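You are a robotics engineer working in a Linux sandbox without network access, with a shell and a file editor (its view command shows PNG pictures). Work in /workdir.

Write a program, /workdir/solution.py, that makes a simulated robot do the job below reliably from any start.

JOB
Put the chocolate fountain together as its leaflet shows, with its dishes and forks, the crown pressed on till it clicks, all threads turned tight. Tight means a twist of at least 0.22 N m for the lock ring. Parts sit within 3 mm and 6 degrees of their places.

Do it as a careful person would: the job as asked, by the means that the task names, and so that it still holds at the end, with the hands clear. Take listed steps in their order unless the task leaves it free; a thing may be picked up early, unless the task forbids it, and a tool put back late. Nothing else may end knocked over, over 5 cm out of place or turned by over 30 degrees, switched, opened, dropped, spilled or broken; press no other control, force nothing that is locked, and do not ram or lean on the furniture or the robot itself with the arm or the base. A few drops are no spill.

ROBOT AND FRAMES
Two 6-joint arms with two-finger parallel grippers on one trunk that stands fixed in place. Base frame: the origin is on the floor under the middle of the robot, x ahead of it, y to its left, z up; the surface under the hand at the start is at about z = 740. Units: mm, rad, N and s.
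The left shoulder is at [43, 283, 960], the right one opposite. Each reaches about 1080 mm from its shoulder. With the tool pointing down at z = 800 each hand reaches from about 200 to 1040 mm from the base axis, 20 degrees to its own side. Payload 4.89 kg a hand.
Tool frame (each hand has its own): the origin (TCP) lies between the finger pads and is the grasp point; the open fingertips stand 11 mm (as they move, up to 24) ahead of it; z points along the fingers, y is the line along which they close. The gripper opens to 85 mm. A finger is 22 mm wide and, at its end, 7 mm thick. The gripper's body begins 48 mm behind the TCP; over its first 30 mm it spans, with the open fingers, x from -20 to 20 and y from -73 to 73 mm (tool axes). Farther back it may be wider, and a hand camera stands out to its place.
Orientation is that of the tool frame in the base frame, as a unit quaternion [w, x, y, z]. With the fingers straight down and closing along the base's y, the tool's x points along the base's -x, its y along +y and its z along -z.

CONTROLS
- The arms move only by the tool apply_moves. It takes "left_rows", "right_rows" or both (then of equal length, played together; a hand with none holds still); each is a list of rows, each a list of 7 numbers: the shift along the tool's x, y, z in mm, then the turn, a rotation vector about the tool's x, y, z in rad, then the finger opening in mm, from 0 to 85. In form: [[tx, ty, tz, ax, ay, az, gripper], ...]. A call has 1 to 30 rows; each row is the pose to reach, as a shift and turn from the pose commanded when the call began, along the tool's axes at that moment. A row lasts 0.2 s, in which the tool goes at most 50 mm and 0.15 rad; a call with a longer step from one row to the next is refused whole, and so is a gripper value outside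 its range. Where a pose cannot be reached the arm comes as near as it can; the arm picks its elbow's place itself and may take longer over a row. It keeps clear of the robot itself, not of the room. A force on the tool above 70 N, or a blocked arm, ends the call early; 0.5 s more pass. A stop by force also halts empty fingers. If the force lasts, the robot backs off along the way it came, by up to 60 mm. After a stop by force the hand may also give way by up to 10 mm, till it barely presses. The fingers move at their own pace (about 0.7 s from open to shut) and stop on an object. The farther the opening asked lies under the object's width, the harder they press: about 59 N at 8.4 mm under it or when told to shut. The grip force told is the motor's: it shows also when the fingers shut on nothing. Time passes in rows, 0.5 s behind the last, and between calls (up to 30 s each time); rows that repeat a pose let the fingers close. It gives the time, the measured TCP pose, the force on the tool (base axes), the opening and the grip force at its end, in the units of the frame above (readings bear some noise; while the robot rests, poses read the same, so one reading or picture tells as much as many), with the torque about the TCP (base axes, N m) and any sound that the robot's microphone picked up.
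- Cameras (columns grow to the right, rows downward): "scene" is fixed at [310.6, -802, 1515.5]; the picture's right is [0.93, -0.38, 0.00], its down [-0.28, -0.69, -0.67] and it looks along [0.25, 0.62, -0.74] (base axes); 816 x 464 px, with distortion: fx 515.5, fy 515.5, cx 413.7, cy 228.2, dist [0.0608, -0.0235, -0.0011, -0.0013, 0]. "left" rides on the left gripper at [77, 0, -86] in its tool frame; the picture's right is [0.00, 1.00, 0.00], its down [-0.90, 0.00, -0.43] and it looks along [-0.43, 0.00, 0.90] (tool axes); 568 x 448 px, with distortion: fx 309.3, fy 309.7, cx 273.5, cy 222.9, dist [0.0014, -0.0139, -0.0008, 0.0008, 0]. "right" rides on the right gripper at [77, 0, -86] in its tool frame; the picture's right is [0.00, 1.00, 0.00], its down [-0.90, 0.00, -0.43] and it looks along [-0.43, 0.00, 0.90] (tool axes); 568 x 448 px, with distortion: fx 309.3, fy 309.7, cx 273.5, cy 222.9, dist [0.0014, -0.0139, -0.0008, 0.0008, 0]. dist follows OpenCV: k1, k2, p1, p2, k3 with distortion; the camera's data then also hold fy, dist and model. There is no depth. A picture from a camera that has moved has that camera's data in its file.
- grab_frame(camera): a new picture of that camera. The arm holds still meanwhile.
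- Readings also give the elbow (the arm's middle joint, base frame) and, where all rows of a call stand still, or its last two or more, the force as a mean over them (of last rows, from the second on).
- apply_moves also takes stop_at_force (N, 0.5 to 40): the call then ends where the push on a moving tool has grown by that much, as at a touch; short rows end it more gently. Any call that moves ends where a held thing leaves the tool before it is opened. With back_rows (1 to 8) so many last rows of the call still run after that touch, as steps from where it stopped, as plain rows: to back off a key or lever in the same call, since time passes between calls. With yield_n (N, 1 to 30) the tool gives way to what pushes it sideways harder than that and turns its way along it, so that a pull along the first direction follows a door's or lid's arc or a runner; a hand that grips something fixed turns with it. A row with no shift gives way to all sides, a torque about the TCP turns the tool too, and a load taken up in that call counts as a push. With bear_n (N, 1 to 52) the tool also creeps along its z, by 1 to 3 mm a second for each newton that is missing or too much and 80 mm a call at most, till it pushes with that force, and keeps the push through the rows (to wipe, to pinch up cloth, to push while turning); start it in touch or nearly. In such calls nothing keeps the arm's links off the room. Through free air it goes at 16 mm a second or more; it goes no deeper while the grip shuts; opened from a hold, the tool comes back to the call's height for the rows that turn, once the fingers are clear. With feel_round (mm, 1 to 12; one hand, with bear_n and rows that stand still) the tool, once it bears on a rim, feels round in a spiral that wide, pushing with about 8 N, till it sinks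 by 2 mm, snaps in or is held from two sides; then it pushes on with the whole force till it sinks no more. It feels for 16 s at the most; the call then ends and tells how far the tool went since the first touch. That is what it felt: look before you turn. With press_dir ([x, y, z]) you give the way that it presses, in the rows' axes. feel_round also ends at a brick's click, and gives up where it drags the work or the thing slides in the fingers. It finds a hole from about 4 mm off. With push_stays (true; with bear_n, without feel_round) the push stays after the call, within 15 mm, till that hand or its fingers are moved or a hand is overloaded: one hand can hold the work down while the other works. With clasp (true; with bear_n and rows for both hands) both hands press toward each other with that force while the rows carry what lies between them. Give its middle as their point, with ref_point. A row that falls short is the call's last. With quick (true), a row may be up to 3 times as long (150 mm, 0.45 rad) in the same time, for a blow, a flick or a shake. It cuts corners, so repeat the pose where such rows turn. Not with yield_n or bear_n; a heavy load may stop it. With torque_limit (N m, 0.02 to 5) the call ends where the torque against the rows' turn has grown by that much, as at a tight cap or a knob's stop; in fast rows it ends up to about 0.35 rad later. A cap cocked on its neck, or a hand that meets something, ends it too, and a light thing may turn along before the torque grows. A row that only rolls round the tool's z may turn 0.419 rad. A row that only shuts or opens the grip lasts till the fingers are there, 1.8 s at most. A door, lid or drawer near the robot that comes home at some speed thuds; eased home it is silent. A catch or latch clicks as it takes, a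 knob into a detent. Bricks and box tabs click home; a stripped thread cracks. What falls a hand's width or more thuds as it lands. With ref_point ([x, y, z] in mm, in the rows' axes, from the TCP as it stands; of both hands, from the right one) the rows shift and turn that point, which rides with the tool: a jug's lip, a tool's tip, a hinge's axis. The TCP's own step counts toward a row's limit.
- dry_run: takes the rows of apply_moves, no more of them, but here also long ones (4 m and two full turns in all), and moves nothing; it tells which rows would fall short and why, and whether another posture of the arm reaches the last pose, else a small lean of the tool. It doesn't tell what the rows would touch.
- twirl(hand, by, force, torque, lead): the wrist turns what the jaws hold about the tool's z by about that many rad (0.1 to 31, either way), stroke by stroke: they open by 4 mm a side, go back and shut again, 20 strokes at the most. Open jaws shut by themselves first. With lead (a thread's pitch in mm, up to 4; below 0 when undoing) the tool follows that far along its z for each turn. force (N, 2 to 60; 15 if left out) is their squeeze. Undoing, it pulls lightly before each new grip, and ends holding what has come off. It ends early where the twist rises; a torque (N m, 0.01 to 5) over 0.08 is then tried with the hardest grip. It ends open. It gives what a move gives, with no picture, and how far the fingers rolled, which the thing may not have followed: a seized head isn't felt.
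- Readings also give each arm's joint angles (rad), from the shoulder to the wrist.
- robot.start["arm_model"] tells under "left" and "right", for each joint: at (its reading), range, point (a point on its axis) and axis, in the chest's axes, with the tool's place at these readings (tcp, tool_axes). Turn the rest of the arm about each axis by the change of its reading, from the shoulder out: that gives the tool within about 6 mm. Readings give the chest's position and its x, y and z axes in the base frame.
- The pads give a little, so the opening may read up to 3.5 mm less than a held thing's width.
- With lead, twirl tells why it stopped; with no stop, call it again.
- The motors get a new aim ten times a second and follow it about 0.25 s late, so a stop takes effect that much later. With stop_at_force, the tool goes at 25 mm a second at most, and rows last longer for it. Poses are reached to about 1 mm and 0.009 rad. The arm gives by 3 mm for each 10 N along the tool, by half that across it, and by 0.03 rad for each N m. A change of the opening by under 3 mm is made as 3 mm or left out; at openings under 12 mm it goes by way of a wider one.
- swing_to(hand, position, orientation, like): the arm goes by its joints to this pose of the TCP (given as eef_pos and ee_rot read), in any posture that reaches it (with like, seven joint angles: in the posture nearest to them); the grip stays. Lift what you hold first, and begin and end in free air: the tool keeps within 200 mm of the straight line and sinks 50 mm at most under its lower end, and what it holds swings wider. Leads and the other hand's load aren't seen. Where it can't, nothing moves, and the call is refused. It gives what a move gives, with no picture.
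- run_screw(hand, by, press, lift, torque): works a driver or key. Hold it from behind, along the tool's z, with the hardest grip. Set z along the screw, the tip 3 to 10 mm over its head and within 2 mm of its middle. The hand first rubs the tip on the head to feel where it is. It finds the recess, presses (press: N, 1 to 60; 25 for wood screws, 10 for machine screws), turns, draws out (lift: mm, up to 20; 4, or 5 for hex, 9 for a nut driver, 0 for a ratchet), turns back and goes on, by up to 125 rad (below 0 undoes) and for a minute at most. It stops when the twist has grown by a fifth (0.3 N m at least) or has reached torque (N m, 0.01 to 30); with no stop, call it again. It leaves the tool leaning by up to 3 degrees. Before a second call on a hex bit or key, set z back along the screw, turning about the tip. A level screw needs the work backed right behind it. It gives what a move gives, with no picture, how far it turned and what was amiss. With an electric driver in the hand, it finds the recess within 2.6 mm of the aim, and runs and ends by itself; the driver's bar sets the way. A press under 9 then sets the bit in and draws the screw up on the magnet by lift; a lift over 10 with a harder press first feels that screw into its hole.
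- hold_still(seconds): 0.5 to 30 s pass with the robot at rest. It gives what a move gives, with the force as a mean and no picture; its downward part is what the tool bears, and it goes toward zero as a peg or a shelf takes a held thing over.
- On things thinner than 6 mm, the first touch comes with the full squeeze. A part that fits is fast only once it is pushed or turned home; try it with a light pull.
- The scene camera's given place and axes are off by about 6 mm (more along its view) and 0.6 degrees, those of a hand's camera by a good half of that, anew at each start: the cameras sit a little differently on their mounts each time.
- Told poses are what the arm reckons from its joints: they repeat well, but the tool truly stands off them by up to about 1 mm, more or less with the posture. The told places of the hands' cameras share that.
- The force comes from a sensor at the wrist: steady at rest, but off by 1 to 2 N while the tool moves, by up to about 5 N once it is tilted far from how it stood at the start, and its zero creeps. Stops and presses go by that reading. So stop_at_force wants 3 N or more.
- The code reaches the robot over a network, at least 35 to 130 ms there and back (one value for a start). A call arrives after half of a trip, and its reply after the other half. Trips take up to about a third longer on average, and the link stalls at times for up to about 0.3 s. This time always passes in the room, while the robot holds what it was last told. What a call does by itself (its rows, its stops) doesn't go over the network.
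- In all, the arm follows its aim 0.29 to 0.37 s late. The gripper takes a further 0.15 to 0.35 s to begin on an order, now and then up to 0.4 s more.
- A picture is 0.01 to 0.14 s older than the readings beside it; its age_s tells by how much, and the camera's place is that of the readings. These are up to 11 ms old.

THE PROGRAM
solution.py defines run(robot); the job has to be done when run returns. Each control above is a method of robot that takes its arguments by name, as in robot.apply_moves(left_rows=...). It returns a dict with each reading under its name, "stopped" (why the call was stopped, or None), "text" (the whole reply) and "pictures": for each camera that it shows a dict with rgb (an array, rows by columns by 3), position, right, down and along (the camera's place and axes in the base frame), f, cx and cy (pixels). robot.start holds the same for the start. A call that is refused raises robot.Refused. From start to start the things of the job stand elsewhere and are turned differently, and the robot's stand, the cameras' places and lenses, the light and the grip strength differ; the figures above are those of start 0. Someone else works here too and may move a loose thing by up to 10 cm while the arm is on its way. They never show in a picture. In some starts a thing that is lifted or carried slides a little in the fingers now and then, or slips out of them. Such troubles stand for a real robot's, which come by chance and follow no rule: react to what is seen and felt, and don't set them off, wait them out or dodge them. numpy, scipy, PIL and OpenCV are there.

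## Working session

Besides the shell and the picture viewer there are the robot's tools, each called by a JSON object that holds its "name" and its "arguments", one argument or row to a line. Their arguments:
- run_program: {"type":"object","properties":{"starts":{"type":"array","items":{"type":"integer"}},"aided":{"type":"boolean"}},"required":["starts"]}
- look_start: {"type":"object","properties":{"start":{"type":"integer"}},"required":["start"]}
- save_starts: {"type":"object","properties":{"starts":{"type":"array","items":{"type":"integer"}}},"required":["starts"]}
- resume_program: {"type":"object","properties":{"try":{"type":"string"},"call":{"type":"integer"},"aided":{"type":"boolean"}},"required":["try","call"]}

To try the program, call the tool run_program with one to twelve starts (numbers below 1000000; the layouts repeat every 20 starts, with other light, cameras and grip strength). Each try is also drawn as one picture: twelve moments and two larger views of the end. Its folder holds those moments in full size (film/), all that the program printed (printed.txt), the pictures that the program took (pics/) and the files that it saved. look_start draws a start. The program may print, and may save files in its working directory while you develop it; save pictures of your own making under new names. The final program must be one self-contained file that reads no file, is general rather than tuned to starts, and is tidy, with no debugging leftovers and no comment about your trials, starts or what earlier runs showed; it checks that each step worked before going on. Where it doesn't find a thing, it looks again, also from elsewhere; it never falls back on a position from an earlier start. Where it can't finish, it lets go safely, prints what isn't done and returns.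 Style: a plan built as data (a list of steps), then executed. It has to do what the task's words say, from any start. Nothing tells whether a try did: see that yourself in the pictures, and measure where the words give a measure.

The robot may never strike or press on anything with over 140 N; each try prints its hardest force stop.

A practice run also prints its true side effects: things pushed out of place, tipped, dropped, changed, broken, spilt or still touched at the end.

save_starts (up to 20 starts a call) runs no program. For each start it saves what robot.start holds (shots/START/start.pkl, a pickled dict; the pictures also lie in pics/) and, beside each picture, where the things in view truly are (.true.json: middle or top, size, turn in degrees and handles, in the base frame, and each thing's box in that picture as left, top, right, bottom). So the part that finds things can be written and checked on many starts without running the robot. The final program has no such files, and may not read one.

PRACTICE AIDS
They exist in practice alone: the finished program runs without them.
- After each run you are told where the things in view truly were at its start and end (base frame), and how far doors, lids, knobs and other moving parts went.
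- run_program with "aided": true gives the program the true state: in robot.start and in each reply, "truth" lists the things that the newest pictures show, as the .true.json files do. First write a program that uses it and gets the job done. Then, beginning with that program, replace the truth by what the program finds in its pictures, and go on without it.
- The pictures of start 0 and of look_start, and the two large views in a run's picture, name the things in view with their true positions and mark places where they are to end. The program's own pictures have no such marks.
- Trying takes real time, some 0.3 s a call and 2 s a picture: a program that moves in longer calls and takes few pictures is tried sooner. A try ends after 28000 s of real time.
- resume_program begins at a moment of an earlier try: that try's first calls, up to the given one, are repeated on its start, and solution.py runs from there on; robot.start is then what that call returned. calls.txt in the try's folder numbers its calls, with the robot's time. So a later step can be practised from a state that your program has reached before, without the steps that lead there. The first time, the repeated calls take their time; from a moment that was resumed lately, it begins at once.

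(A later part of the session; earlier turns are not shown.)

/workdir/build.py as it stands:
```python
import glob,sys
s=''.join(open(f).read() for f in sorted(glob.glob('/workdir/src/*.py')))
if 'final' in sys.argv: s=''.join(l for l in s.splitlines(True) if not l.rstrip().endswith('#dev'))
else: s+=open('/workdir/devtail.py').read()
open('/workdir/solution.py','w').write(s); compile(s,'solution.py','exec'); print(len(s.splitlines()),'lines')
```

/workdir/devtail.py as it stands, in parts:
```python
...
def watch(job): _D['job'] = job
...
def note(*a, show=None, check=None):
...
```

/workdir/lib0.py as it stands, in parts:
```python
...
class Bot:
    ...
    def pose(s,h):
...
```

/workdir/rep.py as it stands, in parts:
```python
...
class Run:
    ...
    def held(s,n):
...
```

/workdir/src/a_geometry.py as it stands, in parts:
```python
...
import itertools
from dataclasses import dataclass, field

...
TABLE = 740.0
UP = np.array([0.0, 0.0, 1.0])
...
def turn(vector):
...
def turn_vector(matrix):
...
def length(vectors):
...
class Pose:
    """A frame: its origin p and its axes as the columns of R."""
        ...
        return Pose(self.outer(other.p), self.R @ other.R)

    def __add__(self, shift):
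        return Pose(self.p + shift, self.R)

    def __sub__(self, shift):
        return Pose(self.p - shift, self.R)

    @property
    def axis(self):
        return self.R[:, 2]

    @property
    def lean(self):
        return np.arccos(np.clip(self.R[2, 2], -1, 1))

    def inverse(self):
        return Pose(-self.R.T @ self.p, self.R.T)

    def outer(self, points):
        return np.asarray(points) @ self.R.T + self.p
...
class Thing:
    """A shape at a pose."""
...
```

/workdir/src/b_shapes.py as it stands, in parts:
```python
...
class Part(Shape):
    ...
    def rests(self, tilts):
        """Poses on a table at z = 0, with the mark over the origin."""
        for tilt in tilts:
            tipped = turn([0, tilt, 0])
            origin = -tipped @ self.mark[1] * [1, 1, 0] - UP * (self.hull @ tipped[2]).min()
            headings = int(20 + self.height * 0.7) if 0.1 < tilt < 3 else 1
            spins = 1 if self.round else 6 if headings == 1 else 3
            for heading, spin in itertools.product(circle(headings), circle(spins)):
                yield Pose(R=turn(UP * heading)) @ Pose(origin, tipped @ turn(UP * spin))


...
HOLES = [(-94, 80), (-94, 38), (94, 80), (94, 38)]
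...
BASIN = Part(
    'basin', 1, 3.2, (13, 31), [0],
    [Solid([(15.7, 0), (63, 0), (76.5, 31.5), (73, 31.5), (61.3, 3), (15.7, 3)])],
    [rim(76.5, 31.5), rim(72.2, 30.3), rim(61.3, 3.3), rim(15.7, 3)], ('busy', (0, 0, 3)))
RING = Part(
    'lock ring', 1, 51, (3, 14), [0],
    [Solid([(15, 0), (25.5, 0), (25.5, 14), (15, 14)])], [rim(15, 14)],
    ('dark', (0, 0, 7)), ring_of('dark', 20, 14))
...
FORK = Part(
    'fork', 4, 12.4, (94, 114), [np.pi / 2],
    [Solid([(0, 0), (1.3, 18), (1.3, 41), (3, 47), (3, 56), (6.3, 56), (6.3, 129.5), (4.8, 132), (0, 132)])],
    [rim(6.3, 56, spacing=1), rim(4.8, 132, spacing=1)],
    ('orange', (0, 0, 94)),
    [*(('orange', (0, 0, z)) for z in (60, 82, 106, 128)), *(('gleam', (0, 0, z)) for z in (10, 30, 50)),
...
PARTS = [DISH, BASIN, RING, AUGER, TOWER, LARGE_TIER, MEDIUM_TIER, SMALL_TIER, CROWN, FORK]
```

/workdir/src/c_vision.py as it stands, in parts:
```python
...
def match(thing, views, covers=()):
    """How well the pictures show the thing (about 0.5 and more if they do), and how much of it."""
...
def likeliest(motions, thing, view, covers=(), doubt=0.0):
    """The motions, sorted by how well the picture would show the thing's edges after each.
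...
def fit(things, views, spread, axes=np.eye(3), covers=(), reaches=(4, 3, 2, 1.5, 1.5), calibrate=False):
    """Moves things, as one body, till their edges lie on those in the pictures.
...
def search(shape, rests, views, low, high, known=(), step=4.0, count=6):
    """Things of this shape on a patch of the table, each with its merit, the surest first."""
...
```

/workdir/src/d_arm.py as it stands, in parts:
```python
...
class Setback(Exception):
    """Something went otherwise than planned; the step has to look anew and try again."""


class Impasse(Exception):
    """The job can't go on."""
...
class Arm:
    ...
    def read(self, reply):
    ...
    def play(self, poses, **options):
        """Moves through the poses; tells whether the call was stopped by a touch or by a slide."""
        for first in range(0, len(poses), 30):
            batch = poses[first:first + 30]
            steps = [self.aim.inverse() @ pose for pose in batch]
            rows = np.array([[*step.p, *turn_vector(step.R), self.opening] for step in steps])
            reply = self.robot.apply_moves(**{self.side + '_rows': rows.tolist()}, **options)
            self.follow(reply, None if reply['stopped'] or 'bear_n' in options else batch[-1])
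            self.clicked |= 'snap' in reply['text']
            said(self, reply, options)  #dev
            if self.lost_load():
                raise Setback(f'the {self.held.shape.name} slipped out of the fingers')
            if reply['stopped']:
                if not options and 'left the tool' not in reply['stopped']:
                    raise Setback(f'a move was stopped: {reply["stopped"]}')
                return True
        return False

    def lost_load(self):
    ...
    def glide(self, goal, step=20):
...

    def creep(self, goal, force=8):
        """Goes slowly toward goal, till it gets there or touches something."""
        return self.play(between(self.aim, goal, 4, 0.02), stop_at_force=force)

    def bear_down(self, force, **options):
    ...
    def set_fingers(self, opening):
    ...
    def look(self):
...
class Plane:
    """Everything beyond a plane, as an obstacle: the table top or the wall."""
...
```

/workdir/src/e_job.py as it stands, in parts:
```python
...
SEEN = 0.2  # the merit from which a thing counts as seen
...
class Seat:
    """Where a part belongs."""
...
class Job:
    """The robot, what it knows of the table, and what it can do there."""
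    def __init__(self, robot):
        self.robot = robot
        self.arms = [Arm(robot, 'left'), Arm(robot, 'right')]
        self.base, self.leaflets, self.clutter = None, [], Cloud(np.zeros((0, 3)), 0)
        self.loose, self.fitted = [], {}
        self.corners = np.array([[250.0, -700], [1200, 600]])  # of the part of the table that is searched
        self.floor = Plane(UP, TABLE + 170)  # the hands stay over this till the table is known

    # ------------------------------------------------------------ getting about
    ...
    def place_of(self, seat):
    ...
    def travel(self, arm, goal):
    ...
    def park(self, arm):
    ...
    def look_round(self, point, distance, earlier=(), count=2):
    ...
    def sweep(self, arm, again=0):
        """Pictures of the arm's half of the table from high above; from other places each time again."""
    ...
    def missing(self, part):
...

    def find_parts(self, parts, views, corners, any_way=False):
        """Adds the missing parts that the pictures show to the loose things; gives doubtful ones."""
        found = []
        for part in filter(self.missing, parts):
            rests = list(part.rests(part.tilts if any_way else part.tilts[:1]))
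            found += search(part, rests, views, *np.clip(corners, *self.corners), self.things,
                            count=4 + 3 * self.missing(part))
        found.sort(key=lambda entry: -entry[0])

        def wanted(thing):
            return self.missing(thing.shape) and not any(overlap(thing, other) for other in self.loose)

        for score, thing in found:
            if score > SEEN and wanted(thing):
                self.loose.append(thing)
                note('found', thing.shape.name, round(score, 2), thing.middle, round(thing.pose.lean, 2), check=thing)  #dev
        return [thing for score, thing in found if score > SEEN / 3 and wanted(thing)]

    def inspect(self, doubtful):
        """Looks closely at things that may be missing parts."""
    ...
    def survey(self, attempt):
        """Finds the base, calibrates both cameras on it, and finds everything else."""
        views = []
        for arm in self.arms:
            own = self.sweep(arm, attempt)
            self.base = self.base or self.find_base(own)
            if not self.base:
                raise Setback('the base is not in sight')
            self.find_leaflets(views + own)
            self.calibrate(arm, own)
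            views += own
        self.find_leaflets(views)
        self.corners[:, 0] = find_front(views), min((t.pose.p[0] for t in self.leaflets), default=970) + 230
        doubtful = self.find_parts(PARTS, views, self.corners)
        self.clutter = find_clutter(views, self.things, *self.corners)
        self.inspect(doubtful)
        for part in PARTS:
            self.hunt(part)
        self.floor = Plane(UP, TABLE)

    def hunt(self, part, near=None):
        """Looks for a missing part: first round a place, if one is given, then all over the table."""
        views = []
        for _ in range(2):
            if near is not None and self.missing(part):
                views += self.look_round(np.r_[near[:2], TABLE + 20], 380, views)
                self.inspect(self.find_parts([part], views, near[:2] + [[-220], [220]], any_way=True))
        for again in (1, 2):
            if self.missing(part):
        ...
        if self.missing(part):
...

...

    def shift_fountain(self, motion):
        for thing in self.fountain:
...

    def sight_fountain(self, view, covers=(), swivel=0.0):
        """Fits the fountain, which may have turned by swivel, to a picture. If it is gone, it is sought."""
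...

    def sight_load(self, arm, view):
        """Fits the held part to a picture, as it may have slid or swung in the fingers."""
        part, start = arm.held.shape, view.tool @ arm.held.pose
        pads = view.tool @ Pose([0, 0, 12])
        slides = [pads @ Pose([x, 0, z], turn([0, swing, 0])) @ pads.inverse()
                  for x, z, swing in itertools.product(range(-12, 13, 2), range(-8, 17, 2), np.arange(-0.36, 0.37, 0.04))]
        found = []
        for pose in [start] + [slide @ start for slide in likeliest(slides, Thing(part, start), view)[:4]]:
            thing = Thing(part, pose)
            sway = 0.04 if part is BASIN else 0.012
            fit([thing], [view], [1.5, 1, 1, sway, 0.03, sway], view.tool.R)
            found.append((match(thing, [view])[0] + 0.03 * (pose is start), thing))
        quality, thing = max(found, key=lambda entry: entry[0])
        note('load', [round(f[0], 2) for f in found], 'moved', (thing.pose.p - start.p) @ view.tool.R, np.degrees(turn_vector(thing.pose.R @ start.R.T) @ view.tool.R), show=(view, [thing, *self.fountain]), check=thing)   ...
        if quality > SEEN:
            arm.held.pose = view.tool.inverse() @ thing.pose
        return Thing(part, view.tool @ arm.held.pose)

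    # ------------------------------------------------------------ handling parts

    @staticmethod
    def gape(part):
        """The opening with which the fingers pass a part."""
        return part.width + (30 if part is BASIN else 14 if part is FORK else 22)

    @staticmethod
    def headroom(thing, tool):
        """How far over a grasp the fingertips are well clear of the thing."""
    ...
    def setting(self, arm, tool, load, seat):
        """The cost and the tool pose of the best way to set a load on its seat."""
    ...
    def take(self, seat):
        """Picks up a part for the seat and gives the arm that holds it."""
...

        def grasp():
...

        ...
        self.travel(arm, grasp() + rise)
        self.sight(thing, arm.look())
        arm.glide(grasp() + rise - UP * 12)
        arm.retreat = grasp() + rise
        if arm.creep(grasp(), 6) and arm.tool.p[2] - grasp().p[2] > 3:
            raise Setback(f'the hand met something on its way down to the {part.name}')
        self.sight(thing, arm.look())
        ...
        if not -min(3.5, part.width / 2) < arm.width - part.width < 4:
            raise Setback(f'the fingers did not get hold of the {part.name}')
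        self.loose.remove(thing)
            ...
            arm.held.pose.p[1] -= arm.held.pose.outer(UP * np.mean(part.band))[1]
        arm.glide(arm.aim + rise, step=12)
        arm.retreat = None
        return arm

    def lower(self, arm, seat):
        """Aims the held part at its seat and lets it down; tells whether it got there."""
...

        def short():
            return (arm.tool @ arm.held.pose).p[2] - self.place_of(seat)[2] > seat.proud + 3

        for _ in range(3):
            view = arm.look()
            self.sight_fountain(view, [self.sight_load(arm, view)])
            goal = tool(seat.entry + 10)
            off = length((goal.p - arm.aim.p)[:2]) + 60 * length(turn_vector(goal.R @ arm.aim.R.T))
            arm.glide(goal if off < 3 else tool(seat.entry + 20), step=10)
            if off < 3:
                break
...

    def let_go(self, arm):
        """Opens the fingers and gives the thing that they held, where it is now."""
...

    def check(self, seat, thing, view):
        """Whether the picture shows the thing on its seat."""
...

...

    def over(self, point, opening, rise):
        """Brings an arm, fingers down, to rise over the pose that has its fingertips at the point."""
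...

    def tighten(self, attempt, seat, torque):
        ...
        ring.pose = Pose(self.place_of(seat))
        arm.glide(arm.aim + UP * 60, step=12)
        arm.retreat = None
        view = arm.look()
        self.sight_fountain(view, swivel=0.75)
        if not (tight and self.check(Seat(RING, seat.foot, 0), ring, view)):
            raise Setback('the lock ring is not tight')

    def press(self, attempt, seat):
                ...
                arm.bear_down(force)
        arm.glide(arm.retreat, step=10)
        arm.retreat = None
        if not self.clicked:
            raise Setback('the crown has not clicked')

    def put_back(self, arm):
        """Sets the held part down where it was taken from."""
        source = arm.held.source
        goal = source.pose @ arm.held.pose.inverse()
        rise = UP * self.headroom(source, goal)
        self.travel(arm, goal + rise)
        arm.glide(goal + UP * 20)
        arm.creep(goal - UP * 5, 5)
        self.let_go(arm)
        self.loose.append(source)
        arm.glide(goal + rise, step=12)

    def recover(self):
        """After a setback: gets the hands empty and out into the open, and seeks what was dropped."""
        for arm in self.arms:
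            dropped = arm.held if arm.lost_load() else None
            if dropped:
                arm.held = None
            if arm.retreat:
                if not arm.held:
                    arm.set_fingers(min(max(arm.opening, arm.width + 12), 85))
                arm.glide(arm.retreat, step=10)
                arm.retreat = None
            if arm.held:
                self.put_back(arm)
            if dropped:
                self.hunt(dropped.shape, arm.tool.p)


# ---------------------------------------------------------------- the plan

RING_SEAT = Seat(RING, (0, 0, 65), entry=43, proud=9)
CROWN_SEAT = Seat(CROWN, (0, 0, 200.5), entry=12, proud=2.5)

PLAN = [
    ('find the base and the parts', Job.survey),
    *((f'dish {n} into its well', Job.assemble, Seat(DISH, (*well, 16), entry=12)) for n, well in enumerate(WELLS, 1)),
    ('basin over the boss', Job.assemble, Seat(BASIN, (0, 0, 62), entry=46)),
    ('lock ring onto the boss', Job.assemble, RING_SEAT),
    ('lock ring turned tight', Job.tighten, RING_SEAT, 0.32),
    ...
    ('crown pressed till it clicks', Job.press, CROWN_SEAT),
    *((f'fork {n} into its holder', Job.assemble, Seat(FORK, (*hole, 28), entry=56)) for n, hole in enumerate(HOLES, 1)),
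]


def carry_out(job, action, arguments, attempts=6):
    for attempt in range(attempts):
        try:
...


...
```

```bash
cd /workdir/tmp && time ../py t17.py "dish,basin,lock ring,auger,tower,large tier,medium tier,small tier,crown" 0.003 0.03 | cut -c1-200
```

```text
start200 19 dish        q 0.62 err [ 0.8 -0.7 -0.6] lean 0.3/0 foot moved [0.3 0.  0. ] | 0.1(0.60) 0.3(0.60) 0.3(0.60) 0.2(0.60) 0.1(0.59) 0.1(0.59)
start200 23 dish        q 0.65 err [ 0.8  0.6 -0.2] lean 0.1/0 foot moved [ 0.4  0.5 -0.1] | 0.0(0.62) 0.3(0.63) 0.1(0.62) 0.3(0.62) 0.0(0.62) 0.3(0.62)
start200 29 basin       q 0.39 err [ 1.8  0.2 -0.7] lean 1.2/1 foot moved [ 7.   2.9 -1.3] | 0.7(0.41) 0.6(0.41) 0.6(0.40) 0.5(0.40) 0.7(0.38) 0.5(0.38)
start200 34 lock ring   q 0.46 err [1.5 0.3 1. ] lean 3.5/0 foot moved [ 0.6 -0.4  0.4] | 1.2(0.45) 0.3(0.45) 0.8(0.44) 0.2(0.46) 0.3(0.44) 0.4(0.42)
start200 46 auger       q 0.38 err [0.1 1.  0.1] lean 0.3/0 foot moved [ 0.1 -0.4  0.2] | 0.4(0.36) 0.6(0.39) 0.7(0.35) 0.1(0.38) 0.1(0.34) 0.5(0.33)
start200 50 tower       q 0.46 err [ 1.2  0.8 -0.9] lean 0.2/0 foot moved [-0.2 -0.7  0.1] | 0.0(0.43) 0.1(0.46) 0.0(0.42) 0.1(0.43) 0.1(0.40) 0.0(0.40)
start200 54 large tier  q 0.57 err [ 0.8  1.3 -0.1] lean 0.1/0 foot moved [0.2 0.  0.6] | 0.0(0.56) 0.1(0.54) 0.1(0.56) 0.1(0.56) 0.0(0.53) 0.0(0.52)
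start200 58 medium tier q 0.51 err [-0.3  0.4  0.2] lean 0.2/0 foot moved [-0.1  0.2  0.5] | 0.1(0.50) 0.1(0.50) 0.1(0.52) 0.0(0.49) 0.4(0.50) 0.1(0.48)
start200 62 small tier  q 0.49 err [0.2 0.8 0.1] lean 1.0/0 foot moved [ 0.5  0.2 -0. ] | 0.1(0.46) 0.0(0.46) 0.1(0.48) 0.0(0.46) 0.0(0.45) 0.0(0.45)
start200 66 crown       q 0.42 err [0.2 0.5 0.4] lean 1.0/0 foot moved [ 0.6 -0.2  1.1] | 1.7(0.41) 3.9(0.42) 3.5(0.42) 3.6(0.40) 0.1(0.39) 0.9(0.39)
start201 21 dish        q 0.58 err [-1.   0.5  0.1] lean 0.4/0 foot moved [-0.5  0.6  0.3] | 0.3(0.55) 0.3(0.56) 0.1(0.56) 0.2(0.56) 0.2(0.56) 0.2(0.55)
start201 25 dish        q 0.62 err [-0.1  1.  -0.1] lean 0.5/0 foot moved [ 0.7  0.1 -0.1] | 0.4(0.58) 0.3(0.59) 0.2(0.59) 0.3(0.59) 0.3(0.58) 0.0(0.58)
start201 29 basin       q 0.37 err [ 0.6 -1.2 -0.3] lean 0.8/1 foot moved [ 6.9 -4.2 -1. ] | 0.3(0.40) 0.2(0.40) 0.2(0.39) 0.4(0.38) 0.4(0.37) 0.2(0.36)
start201 34 lock ring   q 0.46 err [-0.5  0.8 -0. ] lean 2.7/0 foot moved [0.7 0.8 0.1] | 0.8(0.43) 1.1(0.44) 0.5(0.44) 0.8(0.45) 0.5(0.43) 0.4(0.42)
start201 41 auger       q 0.42 err [-1.  -0.3 -0.6] lean 0.9/0 foot moved [ 0.5  1.  -0.2] | 0.3(0.39) 0.1(0.40) 0.1(0.39) 0.1(0.42) 0.1(0.36) 0.2(0.37)
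start201 45 tower       q 0.46 err [-0.5  0.2 -0.1] lean 0.3/0 foot moved [-0.3 -0.1  0.1] | 0.0(0.42) 0.0(0.43) 0.0(0.41) 0.2(0.44) 0.0(0.38) 0.1(0.38)
start201 49 large tier  q 0.56 err [-0.7 -0.6 -0.4] lean 0.1/0 foot moved [1.2 0.1 0.8] | 0.0(0.54) 0.0(0.54) 0.0(0.53) 0.0(0.54) 1.6(0.28) 0.0(0.51)
start201 53 medium tier q 0.50 err [-1.1  0.2 -0.2] lean 0.2/0 foot moved [ 0.5  1.  -0.1] | 0.1(0.48) 0.0(0.47) 0.1(0.49) 0.1(0.46) 0.1(0.46) 0.1(0.45)
start201 57 small tier  q 0.47 err [-0.4  0.1 -0.2] lean 0.1/0 foot moved [ 0.1  0.6 -0.2] | 0.1(0.45) 0.1(0.45) 0.0(0.44) 0.1(0.45) 0.0(0.43) 0.0(0.42)
start201 61 crown       q 0.46 err [0.  0.8 0.6] lean 1.1/0 foot moved [0.3 0.6 0.9] | 0.1(0.44) 0.3(0.44) 0.7(0.43) 0.2(0.44) 0.4(0.44) 0.5(0.43)
start202 19 dish        q 0.61 err [ 0.3  0.2 -0.1] lean 0.5/0 foot moved [ 0.3  0.6 -0.3] | 0.2(0.58) 0.0(0.58) 0.1(0.58) 0.2(0.58) 0.2(0.58) 0.1(0.58)
start202 23 dish        q 0.65 err [ 0.4  0.5 -0.5] lean 0.3/0 foot moved [ 0.8 -0.  -0.5] | 0.0(0.62) 0.1(0.62) 0.3(0.62) 0.2(0.61) 0.0(0.61) 0.0(0.62)
start202 27 basin       q 0.38 err [ 1.   0.1 -1.3] lean 0.2/1 foot moved [-1.5  0.1 -1.7] | 0.0(0.37) 0.0(0.37) 0.0(0.36) 0.0(0.36) 0.1(0.34) 0.1(0.34)
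start202 32 lock ring   q 0.43 err [0.3 0.1 0.3] lean 3.3/0 foot moved [ 0.8 -0.6  0. ] | 0.3(0.42) 1.3(0.43) 0.2(0.43) 0.4(0.43) 0.5(0.43) 0.7(0.42)
start202 39 auger       q 0.36 err [ 0.7 -0.  -0.3] lean 0.3/0 foot moved [-0.  -0.1  0.1] | 1.2(0.37) 1.1(0.35) 0.8(0.35) 0.5(0.34) 1.2(0.32) 0.9(0.33)
start202 43 tower       q 0.48 err [ 0.1  0.3 -0.5] lean 0.4/0 foot moved [ 0.5 -0.9  0.1] | 0.2(0.45) 0.3(0.47) 0.2(0.44) 0.1(0.45) 0.2(0.42) 0.1(0.41)
start202 47 large tier  q 0.51 err [ 0.5  0.7 -0.3] lean 0.3/0 foot moved [ 1.7 -0.2  0.3] | 0.0(0.50) 0.0(0.50) 0.0(0.49) 0.0(0.49) 0.0(0.48) 0.1(0.48)
start202 51 medium tier q 0.55 err [-0.3 -0.2 -0.7] lean 0.3/0 foot moved [ 0.7  0.7 -0.3] | 0.0(0.53) 0.0(0.52) 0.1(0.54) 0.2(0.53) 0.1(0.51) 0.0(0.51)
start202 55 small tier  q 0.46 err [ 0.1 -0.2 -0.6] lean 0.9/0 foot moved [ 0.3  0.4 -0.5] | 0.0(0.43) 0.0(0.43) 0.1(0.43) 0.0(0.43) 0.0(0.42) 0.1(0.41)
start202 63 crown       q 0.43 err [-0.6  0.4  0.4] lean 1.0/0 foot moved [0.4 0.2 0.6] | 0.5(0.41) 0.2(0.41) 0.5(0.40) 0.3(0.40) 0.1(0.40) 0.6(0.41)
start203 21 dish        q 0.63 err [-0.   0.7 -0.2] lean 0.3/0 foot moved [ 0.5  1.  -0.4] | 0.1(0.61) 0.1(0.62) 0.1(0.61) 0.2(0.61) 0.2(0.61) 0.1(0.61)
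start203 25 dish        q 0.54 err [ 0.5 -0.2 -0.2] lean 0.7/0 foot moved [ 0.6 -0.2  0. ] | 0.2(0.51) 0.2(0.51) 0.1(0.51) 0.1(0.51) 0.1(0.51) 0.1(0.51)
start203 29 basin       q 0.34 err [ 2.3 -2.1 -0.5] lean 0.8/1 foot moved [ 5.9  2.1 -0.9] | 0.3(0.35) 0.2(0.35) 0.3(0.34) 0.2(0.35) 0.3(0.32) 0.4(0.32)
start203 34 lock ring   q 0.40 err [ 1.  -0.1 -1.5] lean 1.2/0 foot moved [ 1.7  0.7 -1.5] | 0.2(0.39) 0.8(0.39) 0.7(0.37) 0.7(0.39) 0.4(0.38) 0.2(0.38)
start203 40 auger       q 0.39 err [ 0.  -1.3  0.8] lean 0.4/0 foot moved [ 0.4 -0.5  0.4] | 0.9(0.39) 0.7(0.38) 0.6(0.37) 0.8(0.39) 0.8(0.35) 1.0(0.36)
start203 44 tower       q 0.41 err [ 1.1 -1.3  0.1] lean 0.1/0 foot moved [-0.4 -0.9  0.2] | 0.0(0.38) 0.2(0.39) 0.0(0.37) 0.1(0.38) 0.0(0.33) 0.0(0.34)
start203 48 large tier  q 0.56 err [-0.2 -1.   0.5] lean 0.1/0 foot moved [ 0.9 -0.8  0.6] | 0.0(0.54) 0.0(0.54) 0.0(0.54) 0.1(0.55) 0.0(0.52) 0.0(0.51)
start203 52 medium tier q 0.49 err [-0.5 -0.  -0.4] lean 0.1/0 foot moved [0.8 0.7 0.1] | 0.1(0.47) 0.1(0.46) 0.1(0.47) 0.0(0.46) 0.1(0.45) 0.0(0.44)
start203 56 small tier  q 0.46 err [ 0.  -0.5 -0.5] lean 1.0/0 foot moved [ 0.8  0.6 -0.2] | 0.0(0.43) 0.2(0.43) 0.0(0.42) 0.0(0.43) 0.0(0.42) 0.0(0.42)
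start203 60 crown       q 0.44 err [-0.4  0.5  0.7] lean 1.2/0 foot moved [0.1 0.6 0.6] | 0.0(0.42) 0.6(0.42) 0.1(0.42) 0.2(0.42) 0.1(0.42) 0.0(0.42)
start204 19 dish        q 0.56 err [-1.   0.1 -0.3] lean 0.6/0 foot moved [ 0.3  0.8 -0.2] | 0.3(0.52) 0.2(0.52) 0.3(0.52) 0.3(0.52) 0.0(0.52) 0.1(0.52)
start204 23 dish        q 0.63 err [-0.7  0.4 -1. ] lean 0.7/0 foot moved [ 0.5 -0.  -0.4] | 0.2(0.60) 0.3(0.60) 0.1(0.60) 0.3(0.57) 0.1(0.60) 0.2(0.59)
start204 27 basin       q 0.33 err [ 1.5  1.1 -1.4] lean 0.4/1 foot moved [ 4.5 -1.4 -2.2] | 1.5(0.36) 1.7(0.37) 1.4(0.36) 1.6(0.35) 1.6(0.33) 1.4(0.33)
start204 32 lock ring   q 0.43 err [-0.5 -0.  -1.3] lean 1.0/0 foot moved [ 1.8  0.2 -1.7] | 0.4(0.45) 0.4(0.44) 0.6(0.41) 0.2(0.43) 0.2(0.42) 0.2(0.41)
start204 39 auger       q 0.39 err [-0.4 -0.5  0.3] lean 0.3/0 foot moved [ 0.  -1.1  0.3] | 1.1(0.39) 0.6(0.36) 0.3(0.37) 0.1(0.36) 0.4(0.34) 0.5(0.34)
start204 43 tower       q 0.41 err [-0.3 -0.5  0.5] lean 0.7/1 foot moved [0.  0.3 0.6] | 0.4(0.40) 0.3(0.39) 0.5(0.38) 0.8(0.39) 0.5(0.35) 0.2(0.35)
start204 47 large tier  q 0.54 err [-1.1 -1.  -0.1] lean 0.4/0 foot moved [ 1.4 -1.2  0.2] | 0.0(0.52) 0.0(0.52) 0.0(0.51) 0.0(0.52) 0.0(0.50) 0.0(0.50)
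start204 51 medium tier q 0.50 err [-2.  -0.2 -1.3] lean 0.2/0 foot moved [ 1.4  1.2 -0.7] | 0.0(0.49) 0.1(0.51) 0.0(0.51) 0.2(0.50) 0.1(0.50) 0.0(0.47)
start204 56 small tier  q 0.49 err [-1.1  0.6 -0.5] lean 1.0/0 foot moved [0.6 0.3 0.1] | 0.0(0.45) 0.0(0.46) 0.1(0.47) 0.1(0.46) 0.0(0.45) 0.0(0.45)
start204 60 crown       q 0.46 err [-1.2 -0.7 -0.4] lean 0.3/0 foot moved [ 0.7  1.7 -0.2] | 1.2(0.44) 1.4(0.44) 0.5(0.44) 0.0(0.43) 0.9(0.43) 0.3(0.43)
('dish', 0) [0.2 0.3 0.4]
('dish', 1) [0.2 0.3 0.3]
('dish', 2) [0.1 0.2 0.3]
('basin', 0) [0.3 0.9 1.7]
('basin', 1) [0.3 0.8 1.6]
('basin', 2) [0.4 0.8 1.6]
('lock ring', 0) [0.6 1.1 1.3]
('lock ring', 1) [0.5 0.8 0.8]
('lock ring', 2) [0.4 0.5 0.7]
('auger', 0) [0.7 1.1 1.2]
('auger', 1) [0.4 0.7 0.8]
('auger', 2) [0.5 0.9 1.2]
('tower', 0) [0.1 0.3 0.4]
('tower', 1) [0.1 0.3 0.8]
('tower', 2) [0.1 0.2 0.5]
('large tier', 0) [0.  0.  0.1]
('large tier', 1) [0.  0.1 0.1]
('large tier', 2) [0.  0.1 1.6]
('medium tier', 0) [0.1 0.1 0.1]
('medium tier', 1) [0.1 0.2 0.2]
('medium tier', 2) [0.1 0.1 0.4]
('small tier', 0) [0.  0.1 0.2]
('small tier', 1) [0.1 0.1 0.1]
('small tier', 2) [0.  0.  0.1]
('crown', 0) [0.5 1.4 3.9]
('crown', 1) [0.4 1.2 3.6]
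('crown', 2) [0.3 0.6 0.9]
real	1m2.901s
user	1m1.523s
sys	0m1.732s
```

```bash
cd /workdir && cat > ed.py <<'E'
def sub(f,a,b):
    f='/workdir/src/'+f; s=open(f).read(); assert s.count(a)==1,(f,s.count(a),a); open(f,'w').write(s.replace(a,b))
def between(f,a,z,b):
    "replace from a up to (not including) z"
    f='/workdir/src/'+f; s=open(f).read(); assert s.count(a)==1,(f,s.count(a),a); i=s.index(a); j=s.index(z,i+1) if z else len(s); open(f,'w').write(s[:i]+b+s[j:])
E
python3 - <<'E'
from ed import *
sub('a_geometry.py','from dataclasses import dataclass, field','from dataclasses import dataclass')
sub('b_shapes.py','spins = 1 if self.round else 6 if headings == 1 else 3','spins = 1 if self.round else 10 if headings == 1 else 3')
sub('d_arm.py','''    """Something went otherwise than planned; the step has to look anew and try again."""
''','''    """Something went otherwise than planned; the step has to look anew (round place) and try again."""

    def __init__(self, message, place=None):
        super().__init__(message)
        self.place = place
''')
sub('d_arm.py',"slipped out of the fingers')","slipped out of the fingers', self.tool.p)")
sub('d_arm.py',"""{reply["stopped"]}')""","""{reply["stopped"]}', self.tool.p)""")
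sub('e_job.py','''        for part in PARTS:
            self.hunt(part)
        self.floor''','''        self.hunt()
        self.floor''')
between('e_job.py','    def hunt(self','    def shift_fountain','''    def review(self, views, place, reach):
        """Strikes from the map the loose things round a place that the pictures show to be gone."""
        for thing in [thing for thing in self.loose if length((thing.middle - place)[:2]) < reach]:
            covers, probe = [other for other in self.things if other is not thing], Thing(thing.shape, thing.pose)
            fit([probe], views, [2, 2, 0, 0, 0, 0.03], covers=covers)
            quality, coverage = match(probe, views, covers)
            note('review', thing.shape.name, round(quality, 2), round(coverage, 2), probe.middle - thing.middle) if quality < 0.3 and coverage > 0.5 else None  #dev
            if coverage > 0.5 and quality < SEEN:
                self.loose.remove(thing)

    def hunt(self, place=None):
        """Brings the map up to date round a place, and seeks missing parts there, then all over the table."""
        views = []
        for again in range(2 if place is not None else 0):
            if not again or self.lacking:
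                views += self.look_round(np.r_[place[:2], TABLE + 20], 380, views)
                self.review(views, place, 220)
                self.inspect(self.find_parts(PARTS, views, place[:2] + [[-220], [220]], any_way=True))
        for again in (1, 2):
            if self.lacking:
                views = views[-8:] + [view for arm in self.arms for view in self.sweep(arm, again)]
                self.inspect(self.find_parts(PARTS, views, self.corners, any_way=True))
        if self.lacking:
            raise Impasse(f'the {self.lacking[0].name} is nowhere to be seen')

    def sight(self, thing, view):
        """Fits a loose thing to a close picture, and makes sure that it is still where it was."""
        self.loose.remove(thing)
        part, mark = thing.shape, thing.pose.outer(thing.shape.mark[1])
        rests = part.rests([min(part.tilts, key=lambda tilt: abs(tilt - thing.pose.lean))])
        found = search(part, list(rests), [view], mark[:2] - 30, mark[:2] + 30.1, self.things, step=2, count=3)
        note('sight', part.name, [(round(s, 2), t.middle - thing.middle) for s, t in found], show=(view, [t for _, t in found[:1]]))  #dev
        if not found or found[0][0] < 0.6 * SEEN:
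            raise Setback(f'the {part.name} is not where it was', mark)
        ends = np.outer([0, part.height], UP)
        if length(found[0][1].pose.outer(ends) - thing.pose.outer(ends)).max() > 6:
            raise Setback(f'the {part.name} has moved', mark)
        thing.pose = found[0][1].pose
        self.loose.append(thing)

''')
sub('e_job.py','''    def find_parts(self''','''    @property
    def lacking(self):
        return [part for part in PARTS if self.missing(part)]

    def find_parts(self''')
between('e_job.py','    def sight_load(self','    # ------------------------------------------------------------ handling','''    def sight_load(self, arm, view):
        """Fits the held part to a picture, as it may have slid or swung in the fingers.

        A fork is seen edge on, so that its swing doesn't show; one that has moved far is taken anew.
        """
        part, start = arm.held.shape, view.tool @ arm.held.pose
        pads, doubt = view.tool @ Pose([0, 0, 12]), 0.003
        swings = [0] if part is FORK else np.arange(-0.36, 0.37, 0.03)
        slides = [pads @ Pose([x, 0, z], turn([0, swing, 0])) @ pads.inverse()
                  for x, z, swing in itertools.product(range(-12, 13, 2), range(-8, 17, 2), swings)]
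        sway = (0.04, 0.03, 0.04) if part is BASIN else (0.012, 0 if part is FORK else 0.015, 0.012)
        found = []
        for slide in [Pose()] + likeliest(slides, Thing(part, start), view, doubt=doubt)[:4]:
            thing = Thing(part, slide @ start)
            fit([thing], [view], [1.5, 1, 1, *sway], view.tool.R)
            shift = length(thing.pose.outer(part.hull) - start.outer(part.hull)).max()
            found.append((match(thing, [view])[0] - doubt * shift + 0.02 * (not found), shift, thing))
        quality, shift, thing = max(found, key=lambda entry: entry[0])
        note('load', [round(f[0], 2) for f in found], 'moved', (thing.pose.p - start.p) @ view.tool.R, np.degrees(turn_vector(thing.pose.R @ start.R.T) @ view.tool.R), show=(view, [thing, *self.fountain]), check=thing)  #dev
        if quality < SEEN or part is FORK and shift > 7:
            raise Setback(f'the {part.name} has shifted in the fingers')
        arm.held.pose = view.tool.inverse() @ thing.pose
        return thing

''')
sub('e_job.py','''        self.sight(thing, arm.look())
        arm.glide(grasp() + rise - UP * 12)''','''        view = arm.look()
        self.sight(thing, view)
        self.review([view], thing.middle, 160)
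        if self.lacking:
            raise Setback(f'the {self.lacking[0].name} is not where it was', thing.middle)
        arm.glide(grasp() + rise - UP * 12)''')
sub('e_job.py',"way down to the {part.name}')","way down to the {part.name}', thing.middle)")
sub('e_job.py',"did not get hold of the {part.name}')","did not get hold of the {part.name}', thing.middle)")
between('e_job.py','        def short():','    def let_go','''        def seated():
            off = (arm.tool @ arm.held.pose).p - self.place_of(seat)
            note('down', off)  #dev
            return length(off[:2]) < 5 and -3.5 < off[2] < seat.proud + 3

        for _ in range(3):
            view = arm.look()
            self.sight_fountain(view, [self.sight_load(arm, view)])
            goal = tool(seat.entry + 10)
            off = length((goal.p - arm.aim.p)[:2]) + 60 * length(turn_vector(goal.R @ arm.aim.R.T))
            arm.glide(goal if off < 3 else tool(seat.entry + 20), step=10)
            if off < 3:
                break
        arm.retreat = tool(seat.entry + 25)
        if arm.creep(tool(-6)) and not seated():
            arm.bear_down(10, feel_round=4)
            arm.creep(arm.aim + UP * (tool(-6).p[2] - arm.aim.p[2]))
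        return seated()

''')
between('e_job.py','    def check(self','    def over(self','''    def check(self, seat, views):
        """Whether the pictures show the part on its seat."""
        thing = Thing(seat.part, self.fitted[seat].pose)
        covers = [other for other in self.fountain if other is not self.fitted[seat]]
        fit([thing], views, [1.5, 1.5, 1.5, 0.015, 0.015, 0 if seat.part.round else 0.3], covers=covers)
        quality, coverage = match(thing, views, covers)
        off = thing.pose.p - self.place_of(seat)
        note('check', seat.part.name, round(quality, 2), round(coverage, 2), off, round(np.degrees(thing.pose.lean), 1), show=(views[-1], [thing, *self.fountain]), check=thing)  #dev
        return quality > SEEN and length(off[:2]) < 4 and -4 < off[2] < seat.proud + 3.5 and thing.pose.lean < 0.1

    def confirm(self, seat, view):
        """Makes sure that a part is on its seat, with further pictures if the first leaves a doubt."""
        if not (self.check(seat, [view]) or self.check(seat, self.look_round(self.fitted[seat].middle, 260))):
            del self.fitted[seat]
            raise Setback(f'the {seat.part.name} is not on its seat', self.place_of(seat))

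    def assemble(self, attempt, seat):
        """Takes a part from the table and sets it on its seat."""
        if seat in self.fitted:
            return
        arm = self.take(seat)
        cost, tool = self.setting(arm, arm.aim, arm.held, seat)
        self.travel(arm, tool + UP * (seat.entry + 25))
        for _ in range(3):
            if self.lower(arm, seat):
                break
            arm.glide(arm.retreat, step=8)
        else:
            raise Setback(f'the {seat.part.name} does not go onto its seat')
        thing = self.fitted[seat] = self.let_go(arm)
        arm.back_out(arm.aim + UP * max(seat.entry + 25, self.headroom(thing, arm.aim)))
        self.confirm(seat, arm.look())

''')
sub('e_job.py','''        arm.glide(arm.aim + rise, step=12)
        arm.retreat = None
        return arm''','''        arm.back_out(arm.aim + rise)
        return arm''')
sub('e_job.py','''        arm.glide(arm.aim + UP * 60, step=12)
        arm.retreat = None
''','''        arm.back_out(arm.aim + UP * 60)
''')
sub('e_job.py','''        if not (tight and self.check(Seat(RING, seat.foot, 0), ring, view)):
            raise Setback('the lock ring is not tight')
''','''        if not tight or arm.tool.p[2] - 60 > goal.p[2] - height[2] + 4:
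            raise Setback('the lock ring is not tight')
        self.confirm(seat, view)
''')
sub('e_job.py','''        arm.glide(arm.retreat, step=10)
        arm.retreat = None
        if not self.clicked''','''        arm.back_out(arm.retreat)
        if not self.clicked''')
sub('d_arm.py','''    def creep(self''','''    def back_out(self, goal):
        """Leaves a narrow place for the open."""
        self.retreat = goal
        self.glide(goal, step=12)
        self.retreat = None

    def creep(self''')
between('e_job.py','    def put_back(self','# ---------------------------------------------------------------- the plan','''    def put_back(self, arm):
        """Sets the held part down where it was taken from."""
        source = arm.held.source
        goal = source.pose @ arm.held.pose.inverse()
        arm.retreat, above = None, goal + UP * (self.headroom(source, goal) + 15)
        self.travel(arm, above)
        arm.retreat = above
        arm.creep(goal - UP * 8, 5)
        self.let_go(arm)
        arm.back_out(above)
        return source.middle

    def free_hands(self):
        """Gets the hands empty and out into the open; gives the place where a part was set down."""
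        place = None
        for arm in self.arms:
            if arm.lost_load():
                arm.held = None
            if arm.retreat:
                if not arm.held:
                    arm.set_fingers(max(arm.opening, arm.width + 12))
                arm.back_out(arm.retreat)
            if arm.held:
                place = self.put_back(arm)
        return place

    def recover(self, setback):
        """Frees the hands, and finds out how things stand now."""
        place = self.free_hands()
        if self.floor.offset == TABLE:
            self.hunt(setback.place if place is None else place)

    def withdraw(self, attempt):
        self.free_hands()
        for arm in self.arms:
            self.park(arm)


''')
sub('e_job.py','''enumerate(HOLES, 1)),
]''','''enumerate(HOLES, 1)),
    ('hands clear', Job.withdraw),
]''')
between('e_job.py','def carry_out(',None,'''def carry_out(job, action, arguments=(), attempts=8):
    """Does one step, trying again after setbacks; gives the reason if it can't be done."""
    trouble = None
    for attempt in range(attempts):
        try:
            if trouble and action is not Job.withdraw:
                job.recover(trouble)
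            action(job, attempt, *arguments)
            return None
        except Setback as setback:
            print(f'  {setback}')
            trouble = setback
        except (Impasse, job.robot.Refused) as reason:
            return reason
    return trouble


def run(robot):
    job = Job(robot)
    watch(job)  #dev
    for index, (name, action, *arguments) in enumerate(PLAN):
        reason = carry_out(job, action, arguments)
        if reason:
            carry_out(job, Job.withdraw)
            print(f'Stopped: {reason}. Not done: ' + '; '.join(step[0] for step in PLAN[index:-1]))
            return
        print(f'done: {name}')
''')
E
python3 build.py; grep -n "def tighten" -A28 src/e_job.py; grep -h -B1 -A3 "twirl\|torque" runs/014_start20*/printed.txt | cut -c1-300 | head -40
```

```text
1622 lines
415:    def tighten(self, attempt, seat, torque):
416-        """Turns the lock ring down its thread till the twist reaches torque."""
417-        ring = self.fitted[seat]
418-        height = UP * (ring.pose.p[2] - self.place_of(seat)[2])
419-        arm = self.over(self.place_of(seat) + height + UP * 5, 66.0, 60)
420-        goal = Pose(self.place_of(seat) + height + UP * (4 + fingertip(RING.width)), arm.aim.R)
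421-        arm.retreat = goal + UP * 60
422-        arm.glide(goal + UP * 30)
423-        arm.creep(goal)
424-        for _ in range(5):
425-            reply = self.robot.twirl(hand=arm.side, by=25, force=15, torque=torque, lead=2)
426-            arm.follow(reply, None)
427-            said(arm, reply, {'twirl': 1})  #dev
428-            if 'rose to the torque' in reply['text']:
429-                break
430-        tight = 'rose to the torque' in reply['text']
431-        ring.pose = Pose(self.place_of(seat))
432-        arm.back_out(arm.aim + UP * 60)
433-        view = arm.look()
434-        self.sight_fountain(view, swivel=0.75)
435-        if not tight or arm.tool.p[2] - 60 > goal.p[2] - height[2] + 4:
436-            raise Setback('the lock ring is not tight')
437-        self.confirm(seat, view)
438-
439-    def press(self, attempt, seat):
440-        """Presses the crown down by its rim till it clicks."""
441-        arm = self.over(self.place_of(seat) + UP * CROWN.height, 34.0, 40)
442-        goal = Pose(self.place_of(seat) + UP * (CROWN.height + fingertip(34)), arm.aim.R)
443-        arm.retreat = goal + UP * 40
    said t=295 [613.5 -15.5 830.1] w 74.1 F [0.7, -0.1, 0.6] ['fingers rolled: 18.5', 'strokes: 7']
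    said t=318 [613.9 -15.5 830.5] w 74.1 F [0.1, 0.0, 0.1] ['fingers rolled: 0.332', 'strokes: 2', 'stopped: the twist at the wrist rose to the torque asked for']
    fountain 0.52 0.37 [ 0.1 -0.3  0. ] -0.2
    check lock ring 0.5 0.76 [-0.1 -0.2 -0.1] 0.4 | err [-1.2  0.6 -0.1] tilt 0 0.4 #38
done: lock ring turned tight
--
    said t=270 [661.9 -92.  831.4] w 64.3 F [-0.3, -0.8, 0.7] ['fingers rolled: 18.675', 'strokes: 7']
    said t=292 [661.9 -92.  832.1] w 64.3 F [-0.1, -0.3, 0.0] ['fingers rolled: 0.157', 'strokes: 2', 'stopped: the twist at the wrist rose to the torque asked for']
    fountain 0.58 0.34 [0.  0.3 0. ] 0.0
    check lock ring 0.52 0.76 [-0.3  0.2 -0.3] 0.2 | err [-0.4  0.  -0.3] tilt 0 0.2 #36
done: lock ring turned tight
--
    said t=297 [661.9 -26.6 829.8] w 74.5 F [-0.1, -0.1, -0.6] ['fingers rolled: 18.5', 'strokes: 7']
    said t=319 [662.  -26.7 829.8] w 74.5 F [0.3, 0.1, -0.5] ['fingers rolled: 0.332', 'strokes: 2', 'stopped: the twist at the wrist rose to the torque asked for']
    fountain 0.56 0.48 [0.2 0.2 0. ] -0.0
    check lock ring 0.52 0.77 [-0.  -0.2 -0.3] 0.3 | err [-0.1  0.6 -0.3] tilt 0 0.3 #37
done: lock ring turned tight
--
    said t=281 [592.8  62.9 831.9] w 64.4 F [0.0, 0.7, -0.4] ['fingers rolled: 18.326', 'strokes: 7']
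    said t=305 [592.9  62.8 832.2] w 64.7 F [-0.1, -0.5, 0.3] ['fingers rolled: 0.489', 'strokes: 2', 'stopped: the twist at the wrist rose to the torque asked for']
    fountain 0.45 0.55 [-0.1 -0.6  0. ] 0.0
    check lock ring 0.53 0.72 [ 0.5 -0.1 -0.2] 0.6 | err [-0.5 -0.4 -0.2] tilt 0 0.6 #36
done: lock ring turned tight
```

```bash
cd /workdir && python3 - <<'E'
from ed import *
sub('e_job.py','''        self.floor = Plane(UP, TABLE + 170)  # the hands stay over this till the table is known
''','''        self.surveyed = False
''')
sub('e_job.py','''    @property
    def fountain(self):''','''    @property
    def floor(self):
        """The hands stay high till it is known what stands on the table."""
        return Plane(UP, TABLE if self.surveyed else TABLE + 170)

    @property
    def fountain(self):''')
sub('e_job.py','        self.floor = Plane(UP, TABLE)\n','        self.surveyed = True\n')
sub('e_job.py','if self.floor.offset == TABLE:','if self.surveyed:')
between('e_job.py','    def check(self','    def assemble(self','''    def check(self, seat, views, proud=0.0):
        """Whether the pictures show the part on its seat, or no more than proud above it."""
        thing = Thing(seat.part, self.fitted[seat].pose)
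        covers = [other for other in self.fountain if other is not self.fitted[seat]]
        fit([thing], views, [1.5, 1.5, 1.5, 0.015, 0.015, 0 if seat.part.round else 0.3], covers=covers)
        quality, coverage = match(thing, views, covers)
        off = thing.pose.p - self.place_of(seat)
        note('check', seat.part.name, round(quality, 2), round(coverage, 2), off, round(np.degrees(thing.pose.lean), 1), show=(views[-1], [thing, *self.fountain]), check=thing)  #dev
        if quality > SEEN:
            self.fitted[seat].pose = thing.pose
        return quality > SEEN and length(off[:2]) < 4 and -4 < off[2] < proud + 3.5 and thing.pose.lean < 0.1

    def confirm(self, seat, views, proud=0.0):
        """Makes sure that a part is on its seat, with further pictures if these leave a doubt."""
        if not (self.check(seat, views, proud)
                or self.check(seat, self.look_round(self.fitted[seat].middle, 260), proud)):
            del self.fitted[seat]
            raise Setback(f'the {seat.part.name} is not on its seat', self.place_of(seat))

''')
sub('e_job.py','self.confirm(seat, arm.look())','self.confirm(seat, [arm.look()], seat.proud)')
sub('e_job.py','''        if not tight or arm.tool.p[2] - 60 > goal.p[2] - height[2] + 4:
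            raise Setback('the lock ring is not tight')
        self.confirm(seat, view)
''','''        if not (tight and self.check(seat, [view])):
            raise Setback('the lock ring is not tight')
''')
E
python3 build.py; cat tmp/t8.py; cd tmp; time ../py t8.py 0 1 2 3 2>&1 | cut -c1-200 | tail -70
```

```text
1629 lines
# offline survey + planning on the recorded layouts
from dims import *
import pickle, dev
NM={'dip dish':DISH,'steel basin':BASIN,'lock ring':RING,'plastic auger':AUGER,'steel tower':TOWER,'large tier':LARGE_TIER,'medium tier':MEDIUM_TIER,'small tier':SMALL_TIER,'fountain crown':CROWN,'dipping fork':FORK}
class R0:
    start=pickle.load(open('/workdir/shots/0/start.pkl','rb'))
if __name__=='__main__':
  for s in map(int,sys.argv[1:]):
    V,T,M,b=calibrated(s); job=Job(R0); t0=time.time(); L=[]
    dev.note=lambda *a,**k:L.append(a)
    raw=[view(v.path,Mount(NOM)) for v in V[8:12]]; b0=job.find_base(raw); job.base=b
    job.find_leaflets(raw); n0=len(job.leaflets); L=[l for l in L if l[0]!='leaflet']
    job.find_leaflets(V); t1=time.time(); job.corners[0,0]=find_front(V); job.find_parts(PARTS,V,job.corners); t2=time.time(); job.clutter=find_clutter(V,job.things,*job.corners)
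    bad=[]
    for t in T:
        if t['name'] in NM:
            e=min([length(x.middle-t['centre']) for x in job.loose if x.shape is NM[t['name']]]+[999])
            if e>2.5: bad.append((t['name'],round(e,1)))
    print(s,L[0][1][:2],'%.0f'%length(b0.pose.p-b.pose.p),'leaf',n0,[(l[1],l[2][:2].round()) for l in L if l[0]=='leaflet' and l[3]],max([l[1] for l in L if l[0]=='leaflet' and not l[3]]+[0]),'low',[l[1:3] for l in L if l[0]=='found'][-3:],'BAD',bad,'front',job.corners[0,0],'clutter',job.clutter.tree.n,'t %.0f %.0f %.0f'%(t1-t0,t2-t1,time.time()-t2),flush=True)
    pickle.dump(dict(base=(b.pose.p,b.pose.R),leaf=[(t.pose.p,t.pose.R) for t in job.leaflets],loose=[(t.shape.name,t.pose.p,t.pose.R) for t in job.loose],clutter=job.clutter.tree.data),open('/workdir/tmp/scene%d.pkl'%s,'wb'))
0 [0.39, 0.07] 2 leaf 2 [(0.48, array([ 895., -132.])), (0.3, array([896., 702.]))] 0.29 low [('fork', 0.31), ('auger', 0.28), ('tower', 0.26)] BAD [] front 310.0 clutter 1885 t 11 47 0
1 [0.47, 0.12] 4 leaf 2 [(0.54, array([ 943., -112.])), (0.41, array([949., 704.]))] 0.24 low [('small tier', 0.33), ('fork', 0.32), ('tower', 0.31)] BAD [('plastic auger', 999)] front 365.0 clutter 1
2 [0.45, 0.08] 4 leaf 2 [(0.5, array([ 898., -194.])), (0.36, array([895., 651.]))] 0.27 low [('fork', 0.29), ('tower', 0.27), ('auger', 0.22)] BAD [] front 315.0 clutter 1940 t 9 44 0
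3 [0.48, 0.06] 1 leaf 2 [(0.43, array([943., -85.])), (0.35, array([949., 705.]))] 0.22 low [('fork', 0.31), ('fork', 0.3), ('tower', 0.26)] BAD [('plastic auger', 999)] front 365.0 clutter 1689 t 7 4
real	3m41.136s
user	3m41.010s
sys	0m0.501s
```

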